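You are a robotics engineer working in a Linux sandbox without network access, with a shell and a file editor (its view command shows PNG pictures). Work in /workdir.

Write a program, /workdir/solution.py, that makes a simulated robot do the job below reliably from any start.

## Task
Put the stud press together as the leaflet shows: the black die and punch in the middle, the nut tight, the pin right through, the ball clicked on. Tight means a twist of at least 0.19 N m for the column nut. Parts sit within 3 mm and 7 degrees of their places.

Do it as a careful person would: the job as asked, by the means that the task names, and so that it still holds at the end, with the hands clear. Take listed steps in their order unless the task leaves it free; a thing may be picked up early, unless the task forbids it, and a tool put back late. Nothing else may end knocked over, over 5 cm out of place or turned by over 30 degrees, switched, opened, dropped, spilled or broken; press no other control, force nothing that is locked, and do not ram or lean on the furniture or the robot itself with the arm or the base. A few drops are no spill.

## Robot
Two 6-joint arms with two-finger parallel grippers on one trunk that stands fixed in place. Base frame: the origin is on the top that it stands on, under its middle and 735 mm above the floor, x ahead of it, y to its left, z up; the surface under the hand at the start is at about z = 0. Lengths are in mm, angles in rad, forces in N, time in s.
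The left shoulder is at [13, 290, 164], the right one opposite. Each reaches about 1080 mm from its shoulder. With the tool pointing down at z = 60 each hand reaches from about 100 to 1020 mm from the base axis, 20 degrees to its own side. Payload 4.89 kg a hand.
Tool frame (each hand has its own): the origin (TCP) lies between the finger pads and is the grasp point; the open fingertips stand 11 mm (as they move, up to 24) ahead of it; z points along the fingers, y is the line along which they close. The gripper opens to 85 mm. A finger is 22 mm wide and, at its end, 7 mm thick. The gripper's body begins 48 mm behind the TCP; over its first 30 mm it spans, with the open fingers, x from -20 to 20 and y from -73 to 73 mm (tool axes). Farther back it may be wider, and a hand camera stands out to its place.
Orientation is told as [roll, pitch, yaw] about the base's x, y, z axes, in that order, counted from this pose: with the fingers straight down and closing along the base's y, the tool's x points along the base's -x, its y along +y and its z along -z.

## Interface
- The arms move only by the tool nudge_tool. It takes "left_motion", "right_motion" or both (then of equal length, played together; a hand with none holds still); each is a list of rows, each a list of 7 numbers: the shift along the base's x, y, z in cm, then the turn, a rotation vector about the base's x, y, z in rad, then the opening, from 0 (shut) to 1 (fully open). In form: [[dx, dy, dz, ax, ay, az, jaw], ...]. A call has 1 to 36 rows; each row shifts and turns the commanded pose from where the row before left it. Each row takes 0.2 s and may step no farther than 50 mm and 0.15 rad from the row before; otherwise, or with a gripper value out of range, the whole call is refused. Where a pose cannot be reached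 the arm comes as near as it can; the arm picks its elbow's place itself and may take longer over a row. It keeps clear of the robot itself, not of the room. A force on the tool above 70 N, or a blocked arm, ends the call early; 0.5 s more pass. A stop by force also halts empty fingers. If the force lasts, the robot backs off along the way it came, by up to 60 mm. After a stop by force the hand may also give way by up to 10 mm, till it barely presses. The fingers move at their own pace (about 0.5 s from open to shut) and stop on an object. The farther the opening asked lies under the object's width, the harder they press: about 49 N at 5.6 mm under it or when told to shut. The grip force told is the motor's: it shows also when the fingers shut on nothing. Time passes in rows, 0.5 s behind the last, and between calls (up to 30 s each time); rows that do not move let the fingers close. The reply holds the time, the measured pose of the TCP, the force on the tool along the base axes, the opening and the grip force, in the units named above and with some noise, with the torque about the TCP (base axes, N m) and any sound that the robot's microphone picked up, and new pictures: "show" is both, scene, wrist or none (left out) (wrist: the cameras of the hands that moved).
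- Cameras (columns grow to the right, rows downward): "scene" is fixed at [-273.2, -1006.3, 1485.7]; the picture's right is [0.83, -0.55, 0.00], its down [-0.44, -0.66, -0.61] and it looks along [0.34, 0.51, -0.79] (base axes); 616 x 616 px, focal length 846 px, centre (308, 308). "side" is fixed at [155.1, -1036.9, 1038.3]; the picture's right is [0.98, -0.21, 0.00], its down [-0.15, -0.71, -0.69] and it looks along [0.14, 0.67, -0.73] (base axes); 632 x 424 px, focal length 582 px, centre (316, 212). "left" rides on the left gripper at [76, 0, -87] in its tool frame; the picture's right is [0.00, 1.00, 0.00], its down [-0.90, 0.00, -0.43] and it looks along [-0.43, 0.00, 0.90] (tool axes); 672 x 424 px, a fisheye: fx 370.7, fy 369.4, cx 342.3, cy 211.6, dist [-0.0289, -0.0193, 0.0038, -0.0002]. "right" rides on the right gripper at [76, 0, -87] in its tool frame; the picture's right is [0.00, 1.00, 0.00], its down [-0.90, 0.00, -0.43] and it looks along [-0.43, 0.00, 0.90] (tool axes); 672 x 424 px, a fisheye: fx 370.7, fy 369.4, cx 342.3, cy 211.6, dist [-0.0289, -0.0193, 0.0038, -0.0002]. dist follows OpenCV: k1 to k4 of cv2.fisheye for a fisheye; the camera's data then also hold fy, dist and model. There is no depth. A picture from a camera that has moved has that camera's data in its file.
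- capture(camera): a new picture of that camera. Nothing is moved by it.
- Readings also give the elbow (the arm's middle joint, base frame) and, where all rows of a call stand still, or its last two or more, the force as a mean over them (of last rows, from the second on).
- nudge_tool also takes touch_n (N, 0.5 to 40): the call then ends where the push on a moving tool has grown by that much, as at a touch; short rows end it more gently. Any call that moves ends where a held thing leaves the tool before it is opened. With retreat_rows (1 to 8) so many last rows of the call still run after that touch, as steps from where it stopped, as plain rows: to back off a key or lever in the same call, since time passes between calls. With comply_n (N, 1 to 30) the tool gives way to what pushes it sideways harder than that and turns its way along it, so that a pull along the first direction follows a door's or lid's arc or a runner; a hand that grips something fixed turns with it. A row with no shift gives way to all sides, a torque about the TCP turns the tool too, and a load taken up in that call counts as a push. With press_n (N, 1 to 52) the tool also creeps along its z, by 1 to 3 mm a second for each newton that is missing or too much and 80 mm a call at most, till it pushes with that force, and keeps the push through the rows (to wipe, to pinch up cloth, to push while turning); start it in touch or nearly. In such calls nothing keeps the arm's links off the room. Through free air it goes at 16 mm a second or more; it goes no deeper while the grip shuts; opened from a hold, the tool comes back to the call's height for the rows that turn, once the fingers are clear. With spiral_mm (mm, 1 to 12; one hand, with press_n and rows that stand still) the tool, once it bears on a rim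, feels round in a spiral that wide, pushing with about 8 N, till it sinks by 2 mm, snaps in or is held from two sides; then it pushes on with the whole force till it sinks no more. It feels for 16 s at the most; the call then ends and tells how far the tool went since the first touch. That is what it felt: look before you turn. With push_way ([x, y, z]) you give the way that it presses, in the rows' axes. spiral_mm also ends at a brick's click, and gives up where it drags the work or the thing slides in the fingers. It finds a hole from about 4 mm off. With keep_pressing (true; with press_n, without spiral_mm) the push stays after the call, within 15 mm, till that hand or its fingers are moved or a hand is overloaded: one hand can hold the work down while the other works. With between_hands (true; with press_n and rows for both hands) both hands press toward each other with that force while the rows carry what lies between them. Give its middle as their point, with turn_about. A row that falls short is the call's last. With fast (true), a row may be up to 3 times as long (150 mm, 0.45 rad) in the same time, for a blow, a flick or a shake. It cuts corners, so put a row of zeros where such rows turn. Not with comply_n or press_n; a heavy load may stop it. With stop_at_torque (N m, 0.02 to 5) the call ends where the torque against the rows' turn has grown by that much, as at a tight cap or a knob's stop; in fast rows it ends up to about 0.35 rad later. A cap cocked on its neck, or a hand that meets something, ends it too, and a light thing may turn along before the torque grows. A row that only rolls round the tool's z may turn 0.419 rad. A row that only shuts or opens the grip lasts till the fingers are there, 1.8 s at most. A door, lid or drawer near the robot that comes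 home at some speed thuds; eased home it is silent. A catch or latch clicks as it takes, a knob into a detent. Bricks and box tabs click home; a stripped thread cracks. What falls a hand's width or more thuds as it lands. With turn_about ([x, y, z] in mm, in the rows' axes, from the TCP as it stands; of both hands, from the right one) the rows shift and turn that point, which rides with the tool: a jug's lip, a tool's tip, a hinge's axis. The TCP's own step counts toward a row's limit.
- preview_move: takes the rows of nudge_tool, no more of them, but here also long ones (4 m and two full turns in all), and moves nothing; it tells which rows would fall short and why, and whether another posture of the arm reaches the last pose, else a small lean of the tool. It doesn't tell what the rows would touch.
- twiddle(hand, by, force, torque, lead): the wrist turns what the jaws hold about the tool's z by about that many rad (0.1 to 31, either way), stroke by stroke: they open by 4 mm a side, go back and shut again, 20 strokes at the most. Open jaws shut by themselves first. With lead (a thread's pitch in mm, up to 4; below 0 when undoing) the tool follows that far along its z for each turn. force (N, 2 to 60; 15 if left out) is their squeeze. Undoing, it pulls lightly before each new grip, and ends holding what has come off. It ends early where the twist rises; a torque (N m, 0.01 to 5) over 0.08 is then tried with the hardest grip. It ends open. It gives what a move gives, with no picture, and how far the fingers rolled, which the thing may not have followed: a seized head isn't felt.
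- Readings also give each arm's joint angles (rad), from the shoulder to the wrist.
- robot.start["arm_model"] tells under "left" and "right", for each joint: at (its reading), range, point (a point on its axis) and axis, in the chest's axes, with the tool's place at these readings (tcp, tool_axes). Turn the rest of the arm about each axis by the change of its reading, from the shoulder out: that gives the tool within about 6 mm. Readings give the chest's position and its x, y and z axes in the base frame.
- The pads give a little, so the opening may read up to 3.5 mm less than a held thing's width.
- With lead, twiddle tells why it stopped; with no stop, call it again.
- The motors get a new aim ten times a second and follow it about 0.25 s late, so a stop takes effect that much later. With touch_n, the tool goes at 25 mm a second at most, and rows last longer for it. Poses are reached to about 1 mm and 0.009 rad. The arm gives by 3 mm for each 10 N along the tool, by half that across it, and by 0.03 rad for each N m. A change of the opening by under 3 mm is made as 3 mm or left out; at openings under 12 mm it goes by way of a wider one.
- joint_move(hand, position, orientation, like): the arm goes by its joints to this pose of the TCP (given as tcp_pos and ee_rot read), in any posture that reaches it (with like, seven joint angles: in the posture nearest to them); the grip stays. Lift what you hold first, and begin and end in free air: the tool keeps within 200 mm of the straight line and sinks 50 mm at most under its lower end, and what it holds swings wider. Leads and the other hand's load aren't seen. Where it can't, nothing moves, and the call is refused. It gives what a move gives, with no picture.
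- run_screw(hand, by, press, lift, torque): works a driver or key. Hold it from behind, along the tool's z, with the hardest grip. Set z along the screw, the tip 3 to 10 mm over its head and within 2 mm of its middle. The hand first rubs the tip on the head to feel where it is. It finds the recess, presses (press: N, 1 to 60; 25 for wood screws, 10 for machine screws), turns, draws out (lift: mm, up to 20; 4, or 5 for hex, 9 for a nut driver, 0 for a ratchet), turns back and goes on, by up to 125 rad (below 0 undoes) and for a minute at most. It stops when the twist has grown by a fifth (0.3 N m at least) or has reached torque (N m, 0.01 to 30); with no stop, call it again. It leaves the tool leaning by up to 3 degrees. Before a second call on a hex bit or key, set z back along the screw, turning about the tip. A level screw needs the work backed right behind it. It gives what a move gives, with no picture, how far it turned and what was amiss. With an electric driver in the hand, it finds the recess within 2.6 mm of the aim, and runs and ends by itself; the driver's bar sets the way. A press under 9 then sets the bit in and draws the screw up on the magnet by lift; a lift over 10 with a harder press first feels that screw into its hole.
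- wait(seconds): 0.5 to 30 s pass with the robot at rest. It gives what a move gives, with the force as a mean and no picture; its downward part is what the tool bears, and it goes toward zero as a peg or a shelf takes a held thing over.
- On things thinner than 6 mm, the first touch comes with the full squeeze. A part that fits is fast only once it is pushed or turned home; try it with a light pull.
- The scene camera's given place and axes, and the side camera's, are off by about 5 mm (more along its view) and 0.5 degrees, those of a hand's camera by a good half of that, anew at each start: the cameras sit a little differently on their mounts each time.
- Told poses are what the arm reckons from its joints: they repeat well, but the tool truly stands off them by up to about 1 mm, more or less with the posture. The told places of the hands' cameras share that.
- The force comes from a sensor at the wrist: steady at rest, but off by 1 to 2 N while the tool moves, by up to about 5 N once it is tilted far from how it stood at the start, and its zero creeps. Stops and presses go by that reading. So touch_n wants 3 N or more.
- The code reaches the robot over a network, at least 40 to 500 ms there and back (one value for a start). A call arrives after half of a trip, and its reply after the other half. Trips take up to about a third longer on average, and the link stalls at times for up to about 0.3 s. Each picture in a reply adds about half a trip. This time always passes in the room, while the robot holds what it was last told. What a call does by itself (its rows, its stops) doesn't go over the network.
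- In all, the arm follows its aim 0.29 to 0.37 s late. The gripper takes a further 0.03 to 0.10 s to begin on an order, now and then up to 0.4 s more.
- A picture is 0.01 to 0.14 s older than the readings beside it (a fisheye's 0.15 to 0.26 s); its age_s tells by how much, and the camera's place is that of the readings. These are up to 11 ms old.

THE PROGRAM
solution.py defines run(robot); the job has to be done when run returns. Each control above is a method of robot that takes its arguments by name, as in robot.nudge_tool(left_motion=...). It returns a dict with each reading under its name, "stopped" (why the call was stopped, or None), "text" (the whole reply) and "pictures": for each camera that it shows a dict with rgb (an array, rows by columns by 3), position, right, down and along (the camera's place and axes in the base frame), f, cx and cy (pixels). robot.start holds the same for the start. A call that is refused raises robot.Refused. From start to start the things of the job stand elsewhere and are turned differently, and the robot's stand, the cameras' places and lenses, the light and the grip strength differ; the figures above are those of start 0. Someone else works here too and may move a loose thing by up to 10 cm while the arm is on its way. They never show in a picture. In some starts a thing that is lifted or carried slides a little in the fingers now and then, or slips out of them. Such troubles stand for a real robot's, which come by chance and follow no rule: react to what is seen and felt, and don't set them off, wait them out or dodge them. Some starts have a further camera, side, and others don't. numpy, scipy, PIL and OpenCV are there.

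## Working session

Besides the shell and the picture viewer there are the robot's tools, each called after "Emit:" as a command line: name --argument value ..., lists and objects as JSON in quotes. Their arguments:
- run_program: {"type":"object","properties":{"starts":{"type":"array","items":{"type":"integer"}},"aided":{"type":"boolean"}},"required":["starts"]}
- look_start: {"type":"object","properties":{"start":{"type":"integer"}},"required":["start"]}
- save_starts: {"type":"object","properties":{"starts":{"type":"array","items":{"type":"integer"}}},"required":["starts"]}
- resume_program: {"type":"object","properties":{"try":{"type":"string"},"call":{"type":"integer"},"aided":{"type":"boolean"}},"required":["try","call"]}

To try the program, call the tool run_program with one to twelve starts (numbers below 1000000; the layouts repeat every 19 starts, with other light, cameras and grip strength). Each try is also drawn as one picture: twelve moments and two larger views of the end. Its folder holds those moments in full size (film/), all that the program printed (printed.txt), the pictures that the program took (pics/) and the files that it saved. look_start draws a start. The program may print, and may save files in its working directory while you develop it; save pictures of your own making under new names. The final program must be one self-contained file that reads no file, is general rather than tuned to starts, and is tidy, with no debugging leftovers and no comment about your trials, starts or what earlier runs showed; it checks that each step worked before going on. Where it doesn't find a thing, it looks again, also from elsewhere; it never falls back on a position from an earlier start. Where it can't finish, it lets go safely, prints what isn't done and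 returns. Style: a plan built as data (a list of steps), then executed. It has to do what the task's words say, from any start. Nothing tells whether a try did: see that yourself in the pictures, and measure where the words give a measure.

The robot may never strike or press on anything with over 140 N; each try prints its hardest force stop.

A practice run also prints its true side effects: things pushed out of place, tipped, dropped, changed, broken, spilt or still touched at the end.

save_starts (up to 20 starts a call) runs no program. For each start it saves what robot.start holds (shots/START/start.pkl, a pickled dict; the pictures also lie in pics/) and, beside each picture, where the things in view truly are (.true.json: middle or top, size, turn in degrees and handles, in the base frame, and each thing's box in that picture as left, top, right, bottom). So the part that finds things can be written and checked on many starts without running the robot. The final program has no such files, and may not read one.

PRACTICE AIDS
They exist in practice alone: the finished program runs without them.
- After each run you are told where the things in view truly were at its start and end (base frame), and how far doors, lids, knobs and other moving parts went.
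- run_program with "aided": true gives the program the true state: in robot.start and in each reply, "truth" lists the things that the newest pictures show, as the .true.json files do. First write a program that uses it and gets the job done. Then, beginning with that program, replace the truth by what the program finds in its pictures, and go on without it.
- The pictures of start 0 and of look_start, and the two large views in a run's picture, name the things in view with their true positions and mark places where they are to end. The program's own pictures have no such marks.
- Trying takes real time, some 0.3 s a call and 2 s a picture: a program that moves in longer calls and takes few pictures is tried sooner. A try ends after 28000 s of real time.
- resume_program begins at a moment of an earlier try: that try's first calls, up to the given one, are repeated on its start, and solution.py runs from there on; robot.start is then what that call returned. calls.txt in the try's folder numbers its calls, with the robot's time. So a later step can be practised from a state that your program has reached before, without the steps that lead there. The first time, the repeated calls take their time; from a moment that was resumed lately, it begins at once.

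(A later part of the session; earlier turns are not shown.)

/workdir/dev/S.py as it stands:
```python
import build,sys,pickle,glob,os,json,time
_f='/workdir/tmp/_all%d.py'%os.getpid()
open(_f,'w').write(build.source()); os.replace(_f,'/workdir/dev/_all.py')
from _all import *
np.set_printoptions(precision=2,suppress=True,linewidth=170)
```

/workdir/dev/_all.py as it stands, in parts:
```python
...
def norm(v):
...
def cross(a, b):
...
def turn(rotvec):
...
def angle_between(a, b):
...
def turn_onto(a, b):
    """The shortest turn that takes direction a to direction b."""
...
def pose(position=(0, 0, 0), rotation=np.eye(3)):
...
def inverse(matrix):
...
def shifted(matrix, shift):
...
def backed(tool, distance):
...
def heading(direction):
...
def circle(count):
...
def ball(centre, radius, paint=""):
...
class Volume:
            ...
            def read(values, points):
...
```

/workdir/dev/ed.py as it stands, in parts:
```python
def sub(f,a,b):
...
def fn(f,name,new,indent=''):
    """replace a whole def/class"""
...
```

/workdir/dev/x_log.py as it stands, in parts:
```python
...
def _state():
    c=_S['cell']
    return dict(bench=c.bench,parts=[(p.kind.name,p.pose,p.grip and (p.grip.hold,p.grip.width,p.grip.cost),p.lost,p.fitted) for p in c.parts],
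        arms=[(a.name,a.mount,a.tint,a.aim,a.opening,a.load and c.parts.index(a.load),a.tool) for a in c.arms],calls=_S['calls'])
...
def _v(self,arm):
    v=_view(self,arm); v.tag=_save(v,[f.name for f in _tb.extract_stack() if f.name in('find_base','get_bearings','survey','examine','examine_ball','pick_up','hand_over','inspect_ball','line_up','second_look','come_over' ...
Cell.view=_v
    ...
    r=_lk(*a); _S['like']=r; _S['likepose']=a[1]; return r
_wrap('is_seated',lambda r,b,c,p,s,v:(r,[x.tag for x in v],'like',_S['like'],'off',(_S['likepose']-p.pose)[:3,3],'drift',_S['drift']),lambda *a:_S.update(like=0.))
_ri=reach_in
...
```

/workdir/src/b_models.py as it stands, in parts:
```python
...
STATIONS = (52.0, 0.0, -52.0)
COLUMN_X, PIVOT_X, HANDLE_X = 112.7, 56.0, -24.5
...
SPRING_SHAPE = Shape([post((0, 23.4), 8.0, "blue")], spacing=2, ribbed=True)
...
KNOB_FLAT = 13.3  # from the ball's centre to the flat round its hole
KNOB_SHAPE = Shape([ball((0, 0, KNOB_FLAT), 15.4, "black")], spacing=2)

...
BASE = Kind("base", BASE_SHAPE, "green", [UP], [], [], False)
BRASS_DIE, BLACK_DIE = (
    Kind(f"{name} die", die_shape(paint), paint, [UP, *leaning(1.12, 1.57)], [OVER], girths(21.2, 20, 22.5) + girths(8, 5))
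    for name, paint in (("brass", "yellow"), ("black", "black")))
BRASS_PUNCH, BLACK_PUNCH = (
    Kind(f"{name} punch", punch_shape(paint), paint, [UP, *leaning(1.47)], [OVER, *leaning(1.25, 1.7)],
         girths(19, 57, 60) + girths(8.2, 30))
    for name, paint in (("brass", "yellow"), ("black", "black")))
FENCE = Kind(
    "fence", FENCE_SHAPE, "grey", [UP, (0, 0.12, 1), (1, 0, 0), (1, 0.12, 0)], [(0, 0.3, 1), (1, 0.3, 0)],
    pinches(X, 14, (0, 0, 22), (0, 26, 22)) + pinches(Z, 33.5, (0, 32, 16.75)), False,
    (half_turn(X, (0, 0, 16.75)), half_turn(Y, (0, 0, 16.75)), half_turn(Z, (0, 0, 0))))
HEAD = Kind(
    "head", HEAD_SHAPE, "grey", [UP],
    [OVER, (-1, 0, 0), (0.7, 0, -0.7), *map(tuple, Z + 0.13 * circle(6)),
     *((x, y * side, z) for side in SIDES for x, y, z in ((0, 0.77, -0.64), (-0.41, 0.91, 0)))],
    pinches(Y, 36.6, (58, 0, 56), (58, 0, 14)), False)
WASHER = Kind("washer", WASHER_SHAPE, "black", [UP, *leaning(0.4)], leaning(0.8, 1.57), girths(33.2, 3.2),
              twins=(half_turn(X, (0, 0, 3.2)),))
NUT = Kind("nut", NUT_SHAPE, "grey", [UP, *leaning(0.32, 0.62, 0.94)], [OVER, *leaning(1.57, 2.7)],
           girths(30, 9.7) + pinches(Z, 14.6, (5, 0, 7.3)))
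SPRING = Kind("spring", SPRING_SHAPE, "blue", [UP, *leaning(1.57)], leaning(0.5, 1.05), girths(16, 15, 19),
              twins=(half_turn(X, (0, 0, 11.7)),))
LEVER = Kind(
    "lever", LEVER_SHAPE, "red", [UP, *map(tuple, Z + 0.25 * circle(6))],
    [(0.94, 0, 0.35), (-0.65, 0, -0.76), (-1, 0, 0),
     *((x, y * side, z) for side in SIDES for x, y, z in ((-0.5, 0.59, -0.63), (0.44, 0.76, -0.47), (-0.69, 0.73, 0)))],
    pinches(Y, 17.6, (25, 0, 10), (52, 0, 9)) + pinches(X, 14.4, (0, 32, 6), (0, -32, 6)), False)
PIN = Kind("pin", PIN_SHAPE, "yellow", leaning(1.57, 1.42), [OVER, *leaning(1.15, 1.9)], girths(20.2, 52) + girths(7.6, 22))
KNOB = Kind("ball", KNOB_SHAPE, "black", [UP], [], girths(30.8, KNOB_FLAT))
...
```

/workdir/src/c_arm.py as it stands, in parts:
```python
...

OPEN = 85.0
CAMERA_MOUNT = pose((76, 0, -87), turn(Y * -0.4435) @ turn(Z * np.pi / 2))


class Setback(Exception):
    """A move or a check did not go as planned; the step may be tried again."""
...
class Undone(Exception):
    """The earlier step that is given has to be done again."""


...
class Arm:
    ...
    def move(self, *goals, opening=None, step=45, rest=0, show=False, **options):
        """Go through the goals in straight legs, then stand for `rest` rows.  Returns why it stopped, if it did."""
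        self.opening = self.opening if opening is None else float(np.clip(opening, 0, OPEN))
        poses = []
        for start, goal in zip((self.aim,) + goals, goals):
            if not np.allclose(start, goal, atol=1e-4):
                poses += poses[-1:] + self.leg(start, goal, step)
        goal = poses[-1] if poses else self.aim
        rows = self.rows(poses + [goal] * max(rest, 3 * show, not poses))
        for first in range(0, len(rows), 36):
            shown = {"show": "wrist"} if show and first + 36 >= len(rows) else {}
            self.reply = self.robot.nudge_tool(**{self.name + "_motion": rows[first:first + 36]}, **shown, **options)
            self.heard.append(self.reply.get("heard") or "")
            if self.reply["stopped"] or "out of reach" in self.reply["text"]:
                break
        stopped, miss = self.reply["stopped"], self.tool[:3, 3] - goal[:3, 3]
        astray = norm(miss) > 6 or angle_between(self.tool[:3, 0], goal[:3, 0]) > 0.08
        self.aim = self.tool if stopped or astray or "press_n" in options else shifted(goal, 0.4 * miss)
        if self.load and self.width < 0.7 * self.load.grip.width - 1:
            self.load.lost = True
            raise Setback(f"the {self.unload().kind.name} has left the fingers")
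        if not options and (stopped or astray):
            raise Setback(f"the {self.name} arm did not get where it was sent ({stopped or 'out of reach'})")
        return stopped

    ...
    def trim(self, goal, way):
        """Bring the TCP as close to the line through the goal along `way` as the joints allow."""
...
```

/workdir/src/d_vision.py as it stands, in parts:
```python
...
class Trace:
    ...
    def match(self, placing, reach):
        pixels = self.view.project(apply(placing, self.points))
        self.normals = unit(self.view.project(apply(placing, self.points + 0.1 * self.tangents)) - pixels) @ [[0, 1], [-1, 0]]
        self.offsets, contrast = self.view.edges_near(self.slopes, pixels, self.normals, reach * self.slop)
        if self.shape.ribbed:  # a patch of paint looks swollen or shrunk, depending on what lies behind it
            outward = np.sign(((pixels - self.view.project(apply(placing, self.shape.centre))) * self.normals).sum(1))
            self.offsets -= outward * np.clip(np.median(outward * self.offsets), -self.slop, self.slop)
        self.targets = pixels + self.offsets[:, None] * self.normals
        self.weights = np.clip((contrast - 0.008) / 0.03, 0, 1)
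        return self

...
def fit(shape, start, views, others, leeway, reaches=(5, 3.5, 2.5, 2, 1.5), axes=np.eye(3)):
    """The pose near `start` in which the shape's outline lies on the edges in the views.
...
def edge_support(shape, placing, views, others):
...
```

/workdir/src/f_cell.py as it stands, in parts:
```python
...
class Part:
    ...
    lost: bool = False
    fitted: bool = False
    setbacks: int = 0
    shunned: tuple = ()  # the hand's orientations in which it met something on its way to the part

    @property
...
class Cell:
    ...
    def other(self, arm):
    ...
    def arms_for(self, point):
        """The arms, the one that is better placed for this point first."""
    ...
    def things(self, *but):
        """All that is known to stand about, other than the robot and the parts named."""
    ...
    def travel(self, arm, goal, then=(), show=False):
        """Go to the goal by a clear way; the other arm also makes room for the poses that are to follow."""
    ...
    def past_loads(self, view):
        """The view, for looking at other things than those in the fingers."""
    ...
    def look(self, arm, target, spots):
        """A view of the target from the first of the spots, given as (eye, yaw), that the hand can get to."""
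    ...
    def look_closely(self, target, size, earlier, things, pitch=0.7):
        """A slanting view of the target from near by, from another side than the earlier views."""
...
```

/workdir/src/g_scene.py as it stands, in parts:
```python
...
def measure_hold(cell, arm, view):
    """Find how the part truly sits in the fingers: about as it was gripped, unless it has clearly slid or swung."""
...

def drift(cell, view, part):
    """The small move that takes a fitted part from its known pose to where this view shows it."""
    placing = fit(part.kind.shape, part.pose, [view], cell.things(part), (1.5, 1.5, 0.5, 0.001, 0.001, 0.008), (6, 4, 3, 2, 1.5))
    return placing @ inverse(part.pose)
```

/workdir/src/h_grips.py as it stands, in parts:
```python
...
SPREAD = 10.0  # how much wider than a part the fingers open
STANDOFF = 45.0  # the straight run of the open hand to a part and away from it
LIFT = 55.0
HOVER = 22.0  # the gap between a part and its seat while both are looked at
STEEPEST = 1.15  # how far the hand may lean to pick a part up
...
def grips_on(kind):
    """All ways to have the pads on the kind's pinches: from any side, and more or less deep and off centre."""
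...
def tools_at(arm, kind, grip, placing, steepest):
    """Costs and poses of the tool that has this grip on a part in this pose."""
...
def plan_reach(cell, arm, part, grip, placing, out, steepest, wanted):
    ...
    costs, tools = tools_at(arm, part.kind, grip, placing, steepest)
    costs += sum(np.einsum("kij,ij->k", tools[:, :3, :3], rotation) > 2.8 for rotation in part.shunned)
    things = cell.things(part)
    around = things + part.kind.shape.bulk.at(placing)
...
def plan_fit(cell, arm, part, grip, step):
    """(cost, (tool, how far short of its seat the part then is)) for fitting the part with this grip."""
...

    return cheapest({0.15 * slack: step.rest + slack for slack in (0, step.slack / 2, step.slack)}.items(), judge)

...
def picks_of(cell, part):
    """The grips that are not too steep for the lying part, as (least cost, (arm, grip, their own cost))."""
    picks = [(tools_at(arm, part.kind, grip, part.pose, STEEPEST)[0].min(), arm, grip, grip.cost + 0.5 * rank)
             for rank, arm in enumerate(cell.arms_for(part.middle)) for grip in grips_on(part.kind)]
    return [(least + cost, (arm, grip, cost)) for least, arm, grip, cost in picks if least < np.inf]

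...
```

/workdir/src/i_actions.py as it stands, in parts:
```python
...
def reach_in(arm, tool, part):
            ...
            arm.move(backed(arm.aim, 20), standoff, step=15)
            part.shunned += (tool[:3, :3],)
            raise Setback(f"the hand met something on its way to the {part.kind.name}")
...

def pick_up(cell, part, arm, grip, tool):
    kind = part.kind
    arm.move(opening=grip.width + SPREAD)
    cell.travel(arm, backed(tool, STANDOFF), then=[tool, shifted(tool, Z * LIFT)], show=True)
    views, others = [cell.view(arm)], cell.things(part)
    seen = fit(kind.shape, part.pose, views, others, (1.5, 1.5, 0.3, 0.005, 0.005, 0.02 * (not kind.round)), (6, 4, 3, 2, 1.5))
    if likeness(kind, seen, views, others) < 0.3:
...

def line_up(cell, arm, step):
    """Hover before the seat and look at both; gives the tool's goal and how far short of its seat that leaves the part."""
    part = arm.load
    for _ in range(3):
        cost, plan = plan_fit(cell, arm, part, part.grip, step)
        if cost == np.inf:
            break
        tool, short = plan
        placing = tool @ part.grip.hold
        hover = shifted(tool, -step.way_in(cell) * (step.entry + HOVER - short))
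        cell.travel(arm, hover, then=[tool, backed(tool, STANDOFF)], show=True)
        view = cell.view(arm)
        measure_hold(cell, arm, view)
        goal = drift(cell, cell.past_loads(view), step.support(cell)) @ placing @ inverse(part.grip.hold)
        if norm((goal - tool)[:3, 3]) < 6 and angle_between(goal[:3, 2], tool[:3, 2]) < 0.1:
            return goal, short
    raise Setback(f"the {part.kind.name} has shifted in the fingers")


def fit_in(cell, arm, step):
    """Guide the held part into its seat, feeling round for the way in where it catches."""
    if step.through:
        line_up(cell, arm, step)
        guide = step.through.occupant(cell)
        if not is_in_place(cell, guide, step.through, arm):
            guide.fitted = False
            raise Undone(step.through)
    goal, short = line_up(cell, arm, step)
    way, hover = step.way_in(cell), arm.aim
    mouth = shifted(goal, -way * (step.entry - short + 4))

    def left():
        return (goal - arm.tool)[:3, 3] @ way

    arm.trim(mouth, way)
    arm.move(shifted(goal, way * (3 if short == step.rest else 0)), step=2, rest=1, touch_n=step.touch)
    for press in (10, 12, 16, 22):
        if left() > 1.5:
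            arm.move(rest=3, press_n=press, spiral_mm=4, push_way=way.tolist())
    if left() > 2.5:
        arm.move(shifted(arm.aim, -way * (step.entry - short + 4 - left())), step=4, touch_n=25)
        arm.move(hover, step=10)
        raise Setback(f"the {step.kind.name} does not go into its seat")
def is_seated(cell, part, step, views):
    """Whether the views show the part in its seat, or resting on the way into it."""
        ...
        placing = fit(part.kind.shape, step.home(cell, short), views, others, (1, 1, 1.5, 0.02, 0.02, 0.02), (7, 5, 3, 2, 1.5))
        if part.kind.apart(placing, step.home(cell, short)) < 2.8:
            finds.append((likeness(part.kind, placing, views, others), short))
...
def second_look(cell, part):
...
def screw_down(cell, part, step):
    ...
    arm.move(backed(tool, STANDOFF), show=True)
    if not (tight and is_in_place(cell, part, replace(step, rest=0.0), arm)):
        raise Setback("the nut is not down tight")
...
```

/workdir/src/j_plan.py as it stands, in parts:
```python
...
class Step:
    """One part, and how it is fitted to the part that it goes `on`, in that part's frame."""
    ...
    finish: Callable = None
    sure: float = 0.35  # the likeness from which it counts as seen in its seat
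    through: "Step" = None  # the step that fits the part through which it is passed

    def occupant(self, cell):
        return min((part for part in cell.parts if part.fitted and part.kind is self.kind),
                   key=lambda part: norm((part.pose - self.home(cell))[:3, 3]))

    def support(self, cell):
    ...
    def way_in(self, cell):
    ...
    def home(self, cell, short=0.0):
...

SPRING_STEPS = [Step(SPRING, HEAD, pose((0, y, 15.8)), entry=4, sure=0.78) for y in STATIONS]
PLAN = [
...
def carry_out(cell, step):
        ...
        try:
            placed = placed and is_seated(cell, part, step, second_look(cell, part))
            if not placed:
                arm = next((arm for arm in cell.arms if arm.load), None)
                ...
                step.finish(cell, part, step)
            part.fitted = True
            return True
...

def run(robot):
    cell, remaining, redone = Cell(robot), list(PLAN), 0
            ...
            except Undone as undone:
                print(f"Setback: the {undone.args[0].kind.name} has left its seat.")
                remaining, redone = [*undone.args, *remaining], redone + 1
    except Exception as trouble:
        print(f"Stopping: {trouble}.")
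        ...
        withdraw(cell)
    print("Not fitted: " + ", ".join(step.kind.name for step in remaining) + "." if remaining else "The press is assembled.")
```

```bash
cd /workdir && ls runs | tail -20; cat dev/L.sh; cat dev/ed.py; cat dev/D.py; sh dev/L.sh 017_start1 12 15 220
```

```text
015_start0
015_start1
016_start0
016_start1
016_start2
016_start3
016_start4
016_start5
016_start6
016_start7
017_start1
017_start12
017_start14
017_start2
017_start5
017_start7
017_start8
017_start9
018_start8
019_start8
#!/bin/bash
# L.sh run fromstep tostep
awk -v a="STEP $2 " -v b="STEP $3 " 'index($0,a){p=1} index($0,b){p=0} p' /workdir/runs/$1/log.txt | grep -v "  like\| seek cpu\|make_ready cpu\|fit_in cpu\|!! fit_in\|!! make_r" | sed "s/stopped in row [0-9]* (\(left\|right\) hand): //; s/the force on the tool changed*.*/chg/; s/it sank and bears.*/sank/; s/ cpu[0-9]\.[0-9]*//; s/'clock.*//; s/'//g; s/measure_hold/hold/; s/choose_pick/pick/" | cut -c1-${4:-160}
def sub(f,a,b):
    f='/workdir/'+f; s=open(f).read(); assert s.count(a)==1,(f,a,s.count(a)); open(f,'w').write(s.replace(a,b))
def fn(f,name,new,indent=''):
    """replace a whole def/class"""
    import re
    f='/workdir/'+f; L=open(f).read().split('\n')
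    a=[i for i,l in enumerate(L) if re.match(indent+r'(def|class) '+name+r'\b',l)]; assert len(a)==1,(name,a); a=a[0]; b=a+1
    while b<len(L) and (not L[b].strip() or L[b].startswith(indent+' ')): b+=1
    while not L[b-1].strip(): b-=1
    open(f,'w').write('\n'.join(L[:a]+new.strip('\n').split('\n')+L[b:]))
from S import *
class FakeArm:
    def __init__(s,name,mount): s.name=name; s.mount=mount; s.tint=None
def loadview(f,arm):
    d=pickle.load(open(f,'rb')); v=View.__new__(View)
    for k in ('rgb','told','focal','centre','lens','size'): setattr(v,k,d[k])
    v.screen=Bulk(*d['screen']); v.arm=arm[d['hand']]; v.camera=v.told@v.arm.mount; v.name=os.path.basename(f)[:-4]; v.data=d
    return v
def loadrun(d):
    arms={}
    for h in HANDS:
        m,bench=pickle.load(open(f'{d}/{h}.pkl','rb')); arms[h]=FakeArm(h,m)
    return [loadview(f,arms) for f in sorted(glob.glob(d+'/v[0-9]*.pkl'))],bench
def sheet(ims,cols,out):
    h=max(i.shape[0] for i in ims); w=max(i.shape[1] for i in ims)
    M=np.zeros(((len(ims)+cols-1)//cols*h,cols*w,3),np.uint8)
    for k,i in enumerate(ims): M[k//cols*h:k//cols*h+i.shape[0],k%cols*w:k%cols*w+i.shape[1]]=i if i.ndim==3 else i[...,None]
    cv2.imwrite(out,M)
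def plain(v,sc=1,mask=False):
    im=(255*(v.rgb[...,::-1]/255.)**0.75)
    if mask: im=im*(0.5+0.5*v.free[...,None])
    im=cv2.resize(im.astype(np.uint8)[::-1,::-1],None,fx=sc,fy=sc,interpolation=cv2.INTER_AREA)
    cv2.putText(im,v.name,(3,12),0,0.45,(0,255,255),1); return im
def overlay(v,items,others=CAMERA_POLE,size=300,margin=14,label='',dots=True,gamma=0.7,around=None):
    uv=np.concatenate([v.project(apply(T,Trace(v,sh,T,others).points)) for sh,T in items])
    al=np.concatenate([v.project(apply(T,sh.skin)) for sh,T in (around or items)])
    c=(al.min(0)+al.max(0))/2; half=(al.max(0)-al.min(0)).max()/2+margin; sc=size/2/half
    M=np.array([[-sc,0,size/2+sc*c[0]],[0,-sc,size/2+sc*c[1]]])
    im=cv2.warpAffine((255*(v.rgb[...,::-1]/255.)**gamma).astype(np.uint8),M,(size,size),flags=cv2.INTER_CUBIC)
    if dots:
        for p in uv@M[:,:2].T+M[:,2]: cv2.circle(im,(int(p[0]*16),int(p[1]*16)),12,(255,0,255),-1,cv2.LINE_AA,4)
    cv2.putText(im,label or v.name,(3,12),0,0.42,(0,255,255),1)
    return im
RUNS=[3,4,5,7,8,9,12,13,17,18]
def truth(r): return pickle.load(open(f'../runs/013_start{r}/truth.pkl','rb'))
def fixed(b): return (BASE_SHAPE.bulk+BOARD.bulk+HOLDERS+ROOM).at(b)+CAMERA_POLE
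KINDS={'stud die':BRASS_DIE,'eyelet die':BLACK_DIE,'stud punch':BRASS_PUNCH,'eyelet punch':BLACK_PUNCH,'return spring':SPRING,'column nut':NUT,'thick washer':WASHER,'handle ball':KNOB,'press head':HEAD,'press lever':LEVER,'edge fence':FENCE,'pivot pin':PIN}
def prep(r):
    vs,b=loadrun(f'../runs/013_start{r}'); F=fixed(b)
    g=apply(b,np.array([(x,y,11) for x in range(-130,180,15) for y in range(-400,400,15)]))
    for h in HANDS:
        m=[v for v in vs if v.arm.name==h and 'base' in v.name]
        m[0].arm.tint=np.median(np.concatenate([v.sample(v.rgb,v.project(g[v.shows(g,F)])) for v in m]),0)
    for v in vs: v.screen=v.screen+ROOM[1:].at(b)+CAMERA_POLE
    return vs,b,F
def judge(finds,T):
    out=[]
    for t in T:
        k=KINDS[t['name']]; c=[(norm(apply(f[2],k.shape.centre)-t['centre']),i) for i,f in enumerate(finds) if f[1] is k]
        if not c: out.append((k.name,None)); continue
        d,i=min(c); f=finds[i]; tilt=math.degrees(angle_between(f[2][:3,2],Z))
        if k.twins: tilt=min(tilt,180-tilt)
        dy=0
        if not k.round and t['tilt']<45: m=180 if k is FENCE else 360; dy=(math.degrees(heading(f[2][:3,0]))-90-t['yaw']+m/2)%m-m/2
        out.append((k.name,d,0 if k is KNOB else tilt-t['tilt'],dy,f[0],f,t))
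    return out
KBYNAME={k.name:k for k in [BASE]+list(KINDS.values())}
def lv(run,n):
    f=glob.glob(f'../runs/{run}/v{n:03d}_*.pkl')[0]; d=pickle.load(open(f,'rb')); v=View.__new__(View)
    for k in ('told','focal','centre','lens','size','camera'): setattr(v,k,d[k])
    v.rgb=cv2.imdecode(d['png'],1); st=d['state']; a=[a for a in st['arms'] if a[0]==d['hand']][0]
    v.arm=FakeArm(a[0],a[1]); v.arm.tint=a[2]; v.arm.aim=a[3]; v.arm.opening=a[4]; v.arm.tool=a[6]; v.load=a[5]
    v.screen=Bulk(*d['screen']); v.name=os.path.basename(f)[:-4]; v.data=d; v.state=st; v.bench=st['bench']
    v.parts=[(KBYNAME[p[0]],)+tuple(p[1:]) for p in st['parts']]
    v.truth=d['truth']
    return v
def things_of(v,*but):
    return sum([p[0].shape.bulk.at(p[1]) for i,p in enumerate(v.parts) if not(p[2] or p[3] or i in but or p[0] in but)],(BOARD.bulk+HOLDERS+ROOM).at(v.bench)+CAMERA_POLE)
def held(v):
    p=v.parts[v.load]; return p[0],v.arm.tool@p[2][0]
class FR:
    def __init__(s,n): s.start=pickle.load(open(f'../shots/{n%19}/start.pkl','rb'))
def put(arm,T,width=None):
    arm.reply=dict(arm.reply); arm.reply[arm.name+'_tcp_pos']=T[:3,3].tolist(); arm.reply[arm.name+'_ee_rot']=Rotation.from_matrix(T[:3,:3]@DOWN).as_euler('xyz').tolist(); arm.aim=T
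    if width is not None: arm.reply[arm.name+'_width']=width; arm.opening=width
def restore(st,n):
    cell=Cell(FR(n)); cell.bench=st['bench']; cell.surveyed=True
    cell.parts=[Part(KBYNAME[k],P,g and Grip(g[0],g[1],g[2],0,True),l,f) for k,P,g,l,f in st['parts']]
    for arm,(nm,m,t,aim,op,load,tool) in zip(cell.arms,st['arms']):
        arm.mount,arm.tint=m,t; put(arm,tool,op); arm.aim=aim; arm.load=cell.parts[load] if load else None
    return cell
class Mock:
    """kinematic stand-in for the robot"""
    class Refused(Exception): pass
    def __init__(s,cell): s.cell=cell; s.start=cell.robot.start; s.rows=0; s.T={a.name:a.aim for a in cell.arms}; s.w={a.name:a.opening for a in cell.arms}
    def nudge_tool(s,**k):
        for a in s.cell.arms:
            for r in k.get(a.name+'_motion',[]):
                T=s.T[a.name]; s.T[a.name]=pose(T[:3,3]+np.array(r[:3])*10,turn(r[3:6])@T[:3,:3]); s.w[a.name]=max(r[6]*85,getattr(s,'grasp',0)); s.rows+=1
            if a.load: s.w[a.name]=a.load.grip.width
        rep=dict(stopped=None,text='',pictures={},clock=s.rows*.2)
        for h,T in s.T.items():
            rep.update({h+'_tcp_pos':T[:3,3].tolist(),h+'_ee_rot':Rotation.from_matrix(T[:3,:3]@DOWN).as_euler('xyz').tolist(),h+'_width':s.w[h],h+'_wrist_force':[0,0,0]})
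        return rep
def mock(cell):
    m=Mock(cell); cell.robot=m
    for a in cell.arms: a.robot=m
    return m
  849 #231 == STEP 12 brass punch rss 292
  856 #233 examine brass punch [v098, v099] [328.5 -95.2 43.5] moved 1.29 tilt 0 [0.74]
  856 #233 pick right lean 0 w 19 cost 0.12 mid [0.0 0.0 36.9] rel 0
  867 #238 reach_in corr [-1.1 -1.2 0.0] miss [0.4 -0.2 2.2] 
  872 #240 pick_up width 20.00 F [-0.5 -0.1 -1.5]
  875 #241 hold v101 d [1.0 0.7 0.5] rot -0.16 sup 0.64
  875 #241 line_up drift [0.5 -0.6 0.1 7.6] short 0.00 lean 0 yaw 1.05
  875 #241 is_seated True [v102] like 0.93 off [-0.0 0.3 0.3] drift [0.5 -0.6 0.1 7.6]
  877 #242 hold v103 d [-0.3 0.2 0.5] rot 0.21 sup 0.70
  877 #242 line_up drift [0.5 -0.4 0.1 8.5] short 0.00 lean 0 yaw 1.05
  886 #246     touch off [0.3 -0.7 28.0] F [-0.5 -0.6 -1.4] w 20.00 chg
  896 #247     spiral off [0.4 -3.1 1.3] F [-0.6 -1.2 0.5] w 20.00 sank
  899 #249 is_seated True [v104] like 0.87 off [0.3 -0.8 -0.4] drift [0.8 -0.9 0.2 10.1]
  899 #249 == STEP 13 lever rss 292
  917 #253 examine lever [v107, v108] [403.4 -135.5 57.8] moved 0.76 tilt 0 [0.75]
  917 #253 examine lever [v107, v108] [403.4 -135.5 57.8] moved 73.23 tilt 0 [0.75]
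  917 #253 pick right lean 0 w 17.60 cost 0.27 mid [6.3 0.0 -17.4] rel 0
  931 #257 reach_in corr [-0.7 0.3 -0.2] miss [-0.0 0.1 -0.3] 
  936 #259 pick_up width 17.90 F [-0.7 -0.5 -2.8]
  939 #260 hold v110 d [-0.4 0.6 0.1] rot 0.04 sup 0.46
  939 #260 line_up drift [0.4 -0.5 0.1 12.4] short 0.00 lean 0 yaw 0.01
  948 #264     touch off [-0.0 0.3 0.4] F [-0.6 0.4 -1.8] w 17.90 chg
  952 #266 is_seated True [v111] like 0.71 off [-0.1 0.7 0.7] drift [0.2 -0.1 -0.1 11.5]
  952 #266 == STEP 14 pin rss 292
  960 #268 examine pin [v112, v113] [450.3 -292.4 27.9] moved 1.10 tilt 94 [0.73]
  960 #268 pick right lean 6 w 20.20 cost 0.47 mid [-26.2 0.0 18.6] rel 90
  969 #272 reach_in corr [-0.1 -0.1 -0.1] miss [-0.1 -0.5 -0.2] 
  974 #274 pick_up width 20.80 F [-0.7 -0.8 -1.0]
  977 #275 hold v115 d [-0.2 0.4 0.2] rot 0.31 sup 0.68
  977 #275 line_up drift [1.0 -1.6 0.2 15.4] short 0.00 lean 0 yaw 1.58
  984 #277     touch off [-0.1 -9.0 0.1] F [-1.0 0.6 -0.8] w 20.80 chg
  993 #278     spiral off [-0.5 1.0 -0.2] F [-0.2 -0.7 -0.3] w 20.80 sank
  997 #280 is_seated True [v116] like 0.73 off [-0.8 -0.6 -0.0] drift [0.8 -0.3 -0.2 6.7]
```

```bash
cd /workdir && cat > tmp/e1.py <<'EOF'
import sys; sys.path.insert(0,'/workdir/dev')
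from ed import *
# 1 aim after a press
sub('src/c_arm.py','''        self.aim = self.tool if stopped or astray or "press_n" in options else shifted(goal, 0.4 * miss)
''','''        self.aim = self.tool if stopped or astray else shifted(goal, 0.4 * miss)
        if "press_n" in options:
            self.aim = self.tool if stopped else shifted(self.tool, -GIVE * self.force)
''')
sub('src/c_arm.py','OPEN = 85.0\n','OPEN = 85.0\nGIVE = 0.3  # how far an arm yields for each newton\n')
sub('src/c_arm.py','"""The earlier step that is given has to be done again."""','"""The earlier steps that are given have to be done again."""')
# 2 arm choice
sub('src/h_grips.py','''    picks = [(tools_at(arm, part.kind, grip, part.pose, STEEPEST)[0].min(), arm, grip, grip.cost + 0.5 * rank)
             for rank, arm in enumerate(cell.arms_for(part.middle)) for grip in grips_on(part.kind)]
''','''    reaching = {arm: 0.5 * rank + 3 * (norm((part.middle - cell.other(arm).root)[:2]) < 280)
                for rank, arm in enumerate(cell.arms_for(part.middle))}
    picks = [(tools_at(arm, part.kind, grip, part.pose, STEEPEST)[0].min(), arm, grip, grip.cost + reaching[arm])
             for arm in cell.arms for grip in grips_on(part.kind)]
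''')
sub('src/h_grips.py','''    costs += sum(np.einsum("kij,ij->k", tools[:, :3, :3], rotation) > 2.8 for rotation in part.shunned)
''','''    for hand, failed in part.shunned:
        costs += 0.3 * (hand is arm) + (np.einsum("kij,ij->k", tools[:, :3, :3], failed[:3, :3]) > 2.8)
''')
sub('src/f_cell.py',"shunned: tuple = ()  # the hand's orientations in which it met something on its way to the part",
    "shunned: tuple = ()  # the (arm, tool) with which the way to the part or to its seat was blocked")
sub('src/f_cell.py','    fitted: bool = False\n','    fitted: object = None  # the step that has put it in its place\n')
sub('src/i_actions.py','part.shunned += (tool[:3, :3],)','part.shunned += ((arm, tool),)')
sub('src/i_actions.py','''def pick_up(cell, part, arm, grip, tool):
    kind = part.kind
    arm.move(opening=grip.width + SPREAD)
    cell.travel(arm, backed(tool, STANDOFF), then=[tool, shifted(tool, Z * LIFT)], show=True)
    views, others = [cell.view(arm)], cell.things(part)
''','''def approach(cell, arm, part, tool, then):
    """Travel to this pose for the part's sake and give the view from there."""
    try:
        cell.travel(arm, tool, then, show=True)
    except Setback:
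        part.shunned += ((arm, tool),)
        raise
    return cell.view(arm)


def pick_up(cell, part, arm, grip, tool):
    kind, others = part.kind, cell.things(part)
    arm.move(opening=grip.width + SPREAD)
    views = [approach(cell, arm, part, backed(tool, STANDOFF), [tool, shifted(tool, Z * LIFT)])]
''')
# 3 slack
sub('src/h_grips.py','{0.15 * slack: step.rest + slack','{0.06 * slack ** 2: step.rest + slack')
# 6 drift
fn('src/g_scene.py','drift','''
def drift(cell, view, part):
    """The small move that takes a fitted part from its known pose to where this view shows it."""
    def trial(shift):
        placing = fit(shape, shifted(part.pose, shift), [view], others, (1.5, 1.5, 0.5, 0.001, 0.001, 0.008), (6, 4, 3, 2, 1.5))
        return edge_support(shape, placing, [view], others) - 0.008 * norm(shift), placing

    shape, others = part.kind.shape, cell.things(part)
    return max(map(trial, (0 * Z, *2.5 * circle(4))), key=lambda find: find[0])[1] @ inverse(part.pose)
''')
fn('src/i_actions.py','line_up','''
def line_up(cell, arm, step):
    """Hover before the seat and look at both; gives the tool's goal and how far short of its seat that leaves the part."""
    part, support = arm.load, step.support(cell)
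    for _ in range(3):
        cost, plan = plan_fit(cell, arm, part, part.grip, step)
        if cost == np.inf:
            break
        tool, short = plan
        placing = tool @ part.grip.hold
        hover = shifted(tool, -step.way_in(cell) * (step.entry + HOVER - short))
        view = approach(cell, arm, part, hover, [tool, backed(tool, STANDOFF)])
        measure_hold(cell, arm, view)
        change = drift(cell, cell.past_loads(view), support)
        goal, moved = change @ placing @ inverse(part.grip.hold), change @ support.pose
        support.pose = pose([*moved[:2, 3], support.pose[2, 3]], turn(Z * heading(moved[:3, 0])))
        if norm((goal - tool)[:3, 3]) < 6 and angle_between(goal[:3, 2], tool[:3, 2]) < 0.1:
            return goal, short
    raise Setback(f"the {part.kind.name} has shifted in the fingers")
''')
# 7 spirals
fn('src/i_actions.py','fit_in','''
def fit_in(cell, arm, step):
    """Guide the held part into its seat, feeling round for the way in where it catches."""
    if step.through:
        line_up(cell, arm, step)
        insist_on(cell, [step.through], cell.past_loads(cell.view(arm)))
    goal, short = line_up(cell, arm, step)
    way, hover, depth = step.way_in(cell), arm.aim, step.entry - short
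    near_enough = np.clip(0.4 * depth, 2.5, 6)

    def left():
        return (goal - arm.tool)[:3, 3] @ way

    arm.trim(shifted(goal, -way * (depth + 4)), way)
    arm.move(shifted(goal, way * (3 if short == step.rest else 0)), step=2, rest=1, touch_n=step.touch)
    for press, width, least in ((10, 4, 1.5), (12, 4, near_enough), (16, 5, near_enough), (22, 6, near_enough)):
        if left() > least and norm(cross((goal - arm.tool)[:3, 3], way)) < 5.5:
            arm.move(rest=3, press_n=press, spiral_mm=width, push_way=way.tolist())
    if left() > near_enough:
        arm.move(shifted(arm.aim, -way * (depth + 4 - left())), step=4, touch_n=25)
        arm.move(hover, step=10)
        raise Setback(f"the {step.kind.name} does not go into its seat")
''')
# 5
sub('src/i_actions.py','step.home(cell, short)) < 2.8:','step.home(cell, short)) < max(2.8, 0.05 * part.kind.shape.radius):')
# 4
fn('src/i_actions.py','is_in_place','''
def is_in_place(cell, part, step, view):
    """Whether the part is seated, as this view shows it or else on a second look."""
    return is_seated(cell, part, step, [view]) or is_seated(cell, part, step, second_look(cell, part))


def look_over(cell, steps, view=None):
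    """Those of these earlier steps whose parts are no longer in their seats."""
    parts = {step: next(part for part in cell.parts if part.fitted is step) for step in steps}
    view = view or cell.look_closely(np.mean([part.middle for part in parts.values()], 0), 40, [], cell.things(*parts.values()))
    return [step for step, part in parts.items() if not is_in_place(cell, part, step, view)]


def insist_on(cell, steps, view=None):
    """Have those of these earlier steps done again whose parts have left their seats."""
    if undone := look_over(cell, steps, view):
        for part in cell.parts:
            part.fitted = None if part.fitted in undone else part.fitted
        raise Undone(*undone)
''')
sub('src/i_actions.py','replace(step, rest=0.0), arm))','replace(step, rest=0.0), cell.view(arm)))')
sub('src/j_plan.py','''    sure: float = 0.35  # the likeness from which it counts as seen in its seat
    through: "Step" = None  # the step that fits the part through which it is passed

    def occupant(self, cell):
        return min((part for part in cell.parts if part.fitted and part.kind is self.kind),
                   key=lambda part: norm((part.pose - self.home(cell))[:3, 3]))
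''','''    sure: float = 0.48  # the likeness from which it counts as seen in its seat
    covers: tuple = ()  # earlier steps that are looked over first, as they cannot be mended afterwards
    through: "Step" = None  # the step that fits the part through which it is passed
''')
s=open('/workdir/src/j_plan.py').read()
a=s.index('SPRING_STEPS = ['); b=s.index('KIT = [')
s=s[:a]+'''DIE_STEPS = [Step(kind, BASE, pose((0, y, 30.8)), entry=14, slack=5)
             for kind, y in zip((BRASS_DIE, BLACK_DIE, BRASS_DIE), STATIONS)]
FENCE_STEP = Step(FENCE, BASE, pose((33, 0, 28.5)), entry=17, covers=(*DIE_STEPS,))
SPRING_STEPS = [Step(SPRING, HEAD, pose((0, y, 15.8)), entry=4, sure=0.78) for y in STATIONS]
PUNCH_STEPS = [Step(kind, HEAD, pose((0, y, -12.3)), entry=52, slack=5, through=spring)
               for kind, y, spring in zip((BRASS_PUNCH, BLACK_PUNCH, BRASS_PUNCH), STATIONS, SPRING_STEPS)]
PLAN = [
    *DIE_STEPS,
    FENCE_STEP,
    Step(HEAD, BASE, pose((0, 0, 86)), entry=88, touch=9, steepest=0.6, covers=(*DIE_STEPS, FENCE_STEP)),
    Step(WASHER, BASE, pose((COLUMN_X, 0, 156.3)), entry=19, slack=4),
    Step(NUT, BASE, pose((COLUMN_X, 0, 162.6)), entry=12.5, rest=8.3, finish=screw_down),
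    *SPRING_STEPS,
    *PUNCH_STEPS,
    Step(LEVER, HEAD, pose((0, 0, 52)), entry=21, covers=(*PUNCH_STEPS,)),
    Step(PIN, HEAD, pose((PIVOT_X, 23.5, 61), turn_onto(Z, -Y)), entry=42, way=(0, 1, 0), touch=8),
    Step(KNOB, LEVER, pose((HANDLE_X, 0, 79)), entry=13.5, steepest=1.7, rest=1.3, finish=click_on),
]
'''+s[b:]
open('/workdir/src/j_plan.py','w').write(s)
sub('src/j_plan.py','''        try:
            placed = placed and''','''        try:
            if step.covers and not part:
                insist_on(cell, step.covers)
            placed = placed and''')
sub('src/j_plan.py','part.fitted = True','part.fitted = step')
sub('src/j_plan.py','''                print(f"Setback: the {undone.args[0].kind.name} has left its seat.")
                remaining, redone = [*undone.args, *remaining], redone + 1
''','''                print(f"Setback: out of its seat again: {names_of(undone.args)}.")
                remaining, redone = [*undone.args, *remaining], redone + 1
        with suppress(Setback):
            remaining = remaining or look_over(cell, [step for step in PLAN if step.kind is not WASHER and step not in SPRING_STEPS])
''')
sub('src/j_plan.py','''print("Not fitted: " + ", ".join(step.kind.name for step in remaining) + "." if remaining else''','''print(f"Not in place: {names_of(remaining)}." if remaining else''')
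sub('src/j_plan.py','''def run(robot):''','''def names_of(steps):
    return ", ".join(step.kind.name for step in steps)


def run(robot):''')
# 8 ball
sub('src/b_models.py','ball((0, 0, KNOB_FLAT), 15.4, "black")','ball((0, 0, KNOB_FLAT), 15.5, "black")')
sub('src/d_vision.py','        if self.shape.ribbed:  # a patch of paint looks swollen or shrunk, depending on what lies behind it',
 '        if self.shape in (SPRING_SHAPE, KNOB_SHAPE):  # these look swollen or shrunk, depending on what lies behind them')
sub('dev/x_log.py','p.lost,p.fitted) for p','p.lost,bool(p.fitted)) for p')
sub('dev/x_log.py',"'come_over','is_in_place','carry_out')","'come_over','look_over','fit_in','screw_down','carry_out')")
sub('dev/x_log.py',"lambda r,b,c,p,s,v:(r,[x.tag","lambda r,b,c,p,s,v:(p.kind.name,r,[x.tag")
EOF
python3 tmp/e1.py && cat dev/build.py dev/S.py && cat dev/t17.py dev/st.py
```

```text
import glob,sys
def source(upto='z'):
    return '\n\n'.join(open(f).read().strip('\n')+'\n' for f in sorted(glob.glob('/workdir/src/*.py')) if f.split('/')[-1][0]<=upto)
if __name__=='__main__':
    extra=''.join('\n\n'+open(f).read() for f in sys.argv[2:])
    open('/workdir/solution.py','w').write(source(sys.argv[1] if len(sys.argv)>1 else 'z')+extra)
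import build,sys,pickle,glob,os,json,time
_f='/workdir/tmp/_all%d.py'%os.getpid()
open(_f,'w').write(build.source()); os.replace(_f,'/workdir/dev/_all.py')
from _all import *
np.set_printoptions(precision=2,suppress=True,linewidth=170)
from D import *
class FR:
    def __init__(s,n): s.start=pickle.load(open(f'../shots/{n}/start.pkl','rb'))
def fake(r):
    vs,b,F=prep(r); cell=Cell(FR(r)); cell.bench=b; cell.parts=[Part(BASE,b,fitted=True)]; cell.surveyed=True
    f=f'../tmp/finds{r}.pkl'
    if not os.path.exists(f):
        sv=[v for v in vs if 'survey' in v.name]; t=time.time()
        for least,effort in ((0.52,1),(0.15,4)):
            missing=list((Counter(KIT)-Counter(p.kind for p in cell.parts)).elements())
            if missing: cell.parts+=[Part(k,P) for s,k,P in identify(missing,sv,*apply(b,SURVEY_BOX),cell.things(),2.5,effort=effort) if s>least]
        print('survey',r,round(time.time()-t),[(j[0],j[1] and round(j[1])) for j in judge([(1,p.kind,p.pose) for p in cell.parts],truth(r)) if j[1] is None or j[1]>5])
        cv=[v for v in vs if 'survey' not in v.name and 'base' not in v.name]
        for p in cell.parts[1:]:
            m=sorted(cv,key=lambda v:norm(v.project(p.middle)-[342,167]))[:2]; w=np.array([1,1,0])*(p.kind.shape.radius+35); c=p.middle*[1,1,0]
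            fs=identify([p.kind],m,c-w,c+w+Z*max(80,p.middle[2]+p.kind.shape.radius+30),cell.things(p),1.5 if w[0]<85 else 2)
            if fs and fs[0][0]>SURE: p.pose=fs[0][2]
            else: print('   close fail',p.kind.name,fs and fs[0][0])
        pickle.dump([(p.kind.name,p.pose) for p in cell.parts[1:]],open(f,'wb')); cell.parts=cell.parts[:1]
    K={k.name:k for k in KIT}
    cell.parts+=[Part(K[n],P) for n,P in pickle.load(open(f,'rb'))]
    for p in cell.parts[1:]: p.pose=settled(p.kind,p.pose,cell.things(p))
    return cell
if __name__=='__main__':
  for r in map(int,sys.argv[1:]) if sys.argv[1:] else RUNS:
    cell=fake(r); line=''
    for step in PLAN:
        ps=[p for p in cell.parts if p.kind is step.kind and not p.fitted]
        if not ps: line+=f' {step.kind.name}:MISSING'; cell.parts.append(Part(step.kind,step.home(cell),fitted=True)); continue
        p=ps[0]; t=time.time()
        try:
            arm,grip,tool=choose_pick(cell,p,step); c,(ft,short)=(lambda x:(x[0],x[1] or (None,None)))(plan_fit(cell,arm,p,grip,step))
            L=lambda T:round(math.degrees(angle_between(T[:3,2],-Z)))
            line+=f' {p.kind.name.split()[-1]}:{arm.name[0]}{L(tool)}/'+(f'{L(ft)}' if ft is not None else 'HAND' if plan_handover(cell,arm,p,grip,step)[1] else 'MOVE')+f' g{grip.cost:.1f}'+(f' s{short}' if short else '')+(f' {time.time()-t:.0f}s' if time.time()-t>1.5 else '')+','
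        except TypeError as e: line+=f' {p.kind.name}:FAIL {time.time()-t:.0f}s,'
        p.pose,p.fitted=step.home(cell),True
    print(r,line,flush=True)
"""per-step statistics from logs"""
import sys,re,glob,collections
T=collections.defaultdict(lambda:collections.defaultdict(list))
for f in sorted(sum((glob.glob(f'/workdir/runs/{p}_start*/log.txt') for p in sys.argv[1:]),[])):
    k=None; first=False
    for l in open(f):
        if '== STEP' in l: k=l.split('STEP')[1].split('rss')[0].split()[-1]
        elif ' line_up drift' in l:
            first=True; s=float(l.split('short')[1].split()[0]); T[k]['short'].append(s)
        elif ' touch off' in l and first:
            first=False; v=[float(x) for x in l.split('off [')[1].split(']')[0].split()]; T[k]['touch'].append(-v[1] if k=='pin' else v[2])
        elif ' is_seated ' in l: T[k]['seat' if l.count("'v")==1 else 'seat2'].append(float(l.split('like')[1].split()[0]))
for k,d in T.items():
    print(k,'| short',[s for s in d['short'] if s not in(0,8.3,1.3)],'of',len(d['short']),'| touch',' '.join('%g'%x for x in (lambda s:s if len(s)<12 else s[:3]+s[len(s)//2:][:1]+s[-8:])(sorted(d['touch']))),'| seat',' '.join('%d'%(100*x) for x in sorted(d['seat'])[:9]),'| 2nd',' '.join('%d'%(100*x) for x in sorted(d['seat2'])[:8]))
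```

```bash
cd /workdir/dev && time python3 t17.py 7 12 17 18 && cd .. && python3 dev/build.py z dev/x_log.py && python3 -m pyflakes solution.py 2>/dev/null | head; free -m
```

```text
7  die:r0/0 g0.4, die:r15/15 g0.7, die:r32/30 g0.7 s2.5 2s, fence:l2/HAND g1.0, head:l0/0 g0.1, washer:l15/15 g0.8 s2.0, nut:l0/0 g0.3 s8.3, spring:r0/0 g0.2, spring:l0/0 g0.2, spring:r11/MOVE g0.8 13s, punch:r0/0 g0.1, punch:r0/0 g0.1, punch:r0/0 g0.1, lever:r0/0 g0.3, pin:r0/0 g0.5, ball:l10/0 g0.2 s1.3,
12  die:r0/0 g0.4, die:r15/15 g0.7, die:r0/0 g0.4, fence:l11/15 g0.4, head:l0/0 g0.1, washer:l0/0 g0.4 s2.0, nut:l0/0 g0.3 s8.3, spring:r30/30 g0.3, spring:r45/45 g1.2, spring:r0/0 g0.2, punch:r0/0 g0.1, punch:r0/0 g0.1, punch:r0/0 g0.1, lever:r6/15 g0.3, pin:r1/0 g0.5, ball:l0/0 g0.2 s1.3,
17  die:r0/0 g0.7, die:r30/30 g0.9, die:r0/0 g0.4, fence:l0/0 g0.4, head:l0/0 g0.1, washer:l0/0 g0.4 s2.0, nut:l0/0 g0.3 s8.3, spring:r0/0 g0.2, spring:r15/15 g0.3, spring:r0/0 g0.2, punch:r0/0 g0.1, punch:r0/0 g0.1, punch:r0/0 g0.1, lever:r0/0 g0.3, pin:r6/0 g0.5, ball:l12/0 g0.3 s1.3,
18  die:r0/0 g0.7, die:r0/0 g0.7, die:r0/0 g0.4, fence:l2/HAND g1.4, head:l0/0 g0.1, washer:l0/0 g0.4 s2.0, nut:l0/0 g0.3 s8.3, spring:r45/45 g1.1, spring:r0/0 g0.2, spring:r0/0 g0.2, punch:r0/0 g0.1, punch:r0/0 g0.1, punch:r0/0 g0.1, lever:r0/0 g0.3, pin:r4/0 g0.5, ball:l6/15 g0.2 s1.3,
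               total        used        free      shared  buff/cache   available
Mem:            3984         372        3346          13         497        3612
Swap:              0           0           0
real	0m37.458s
user	0m36.915s
sys	0m0.318s
```

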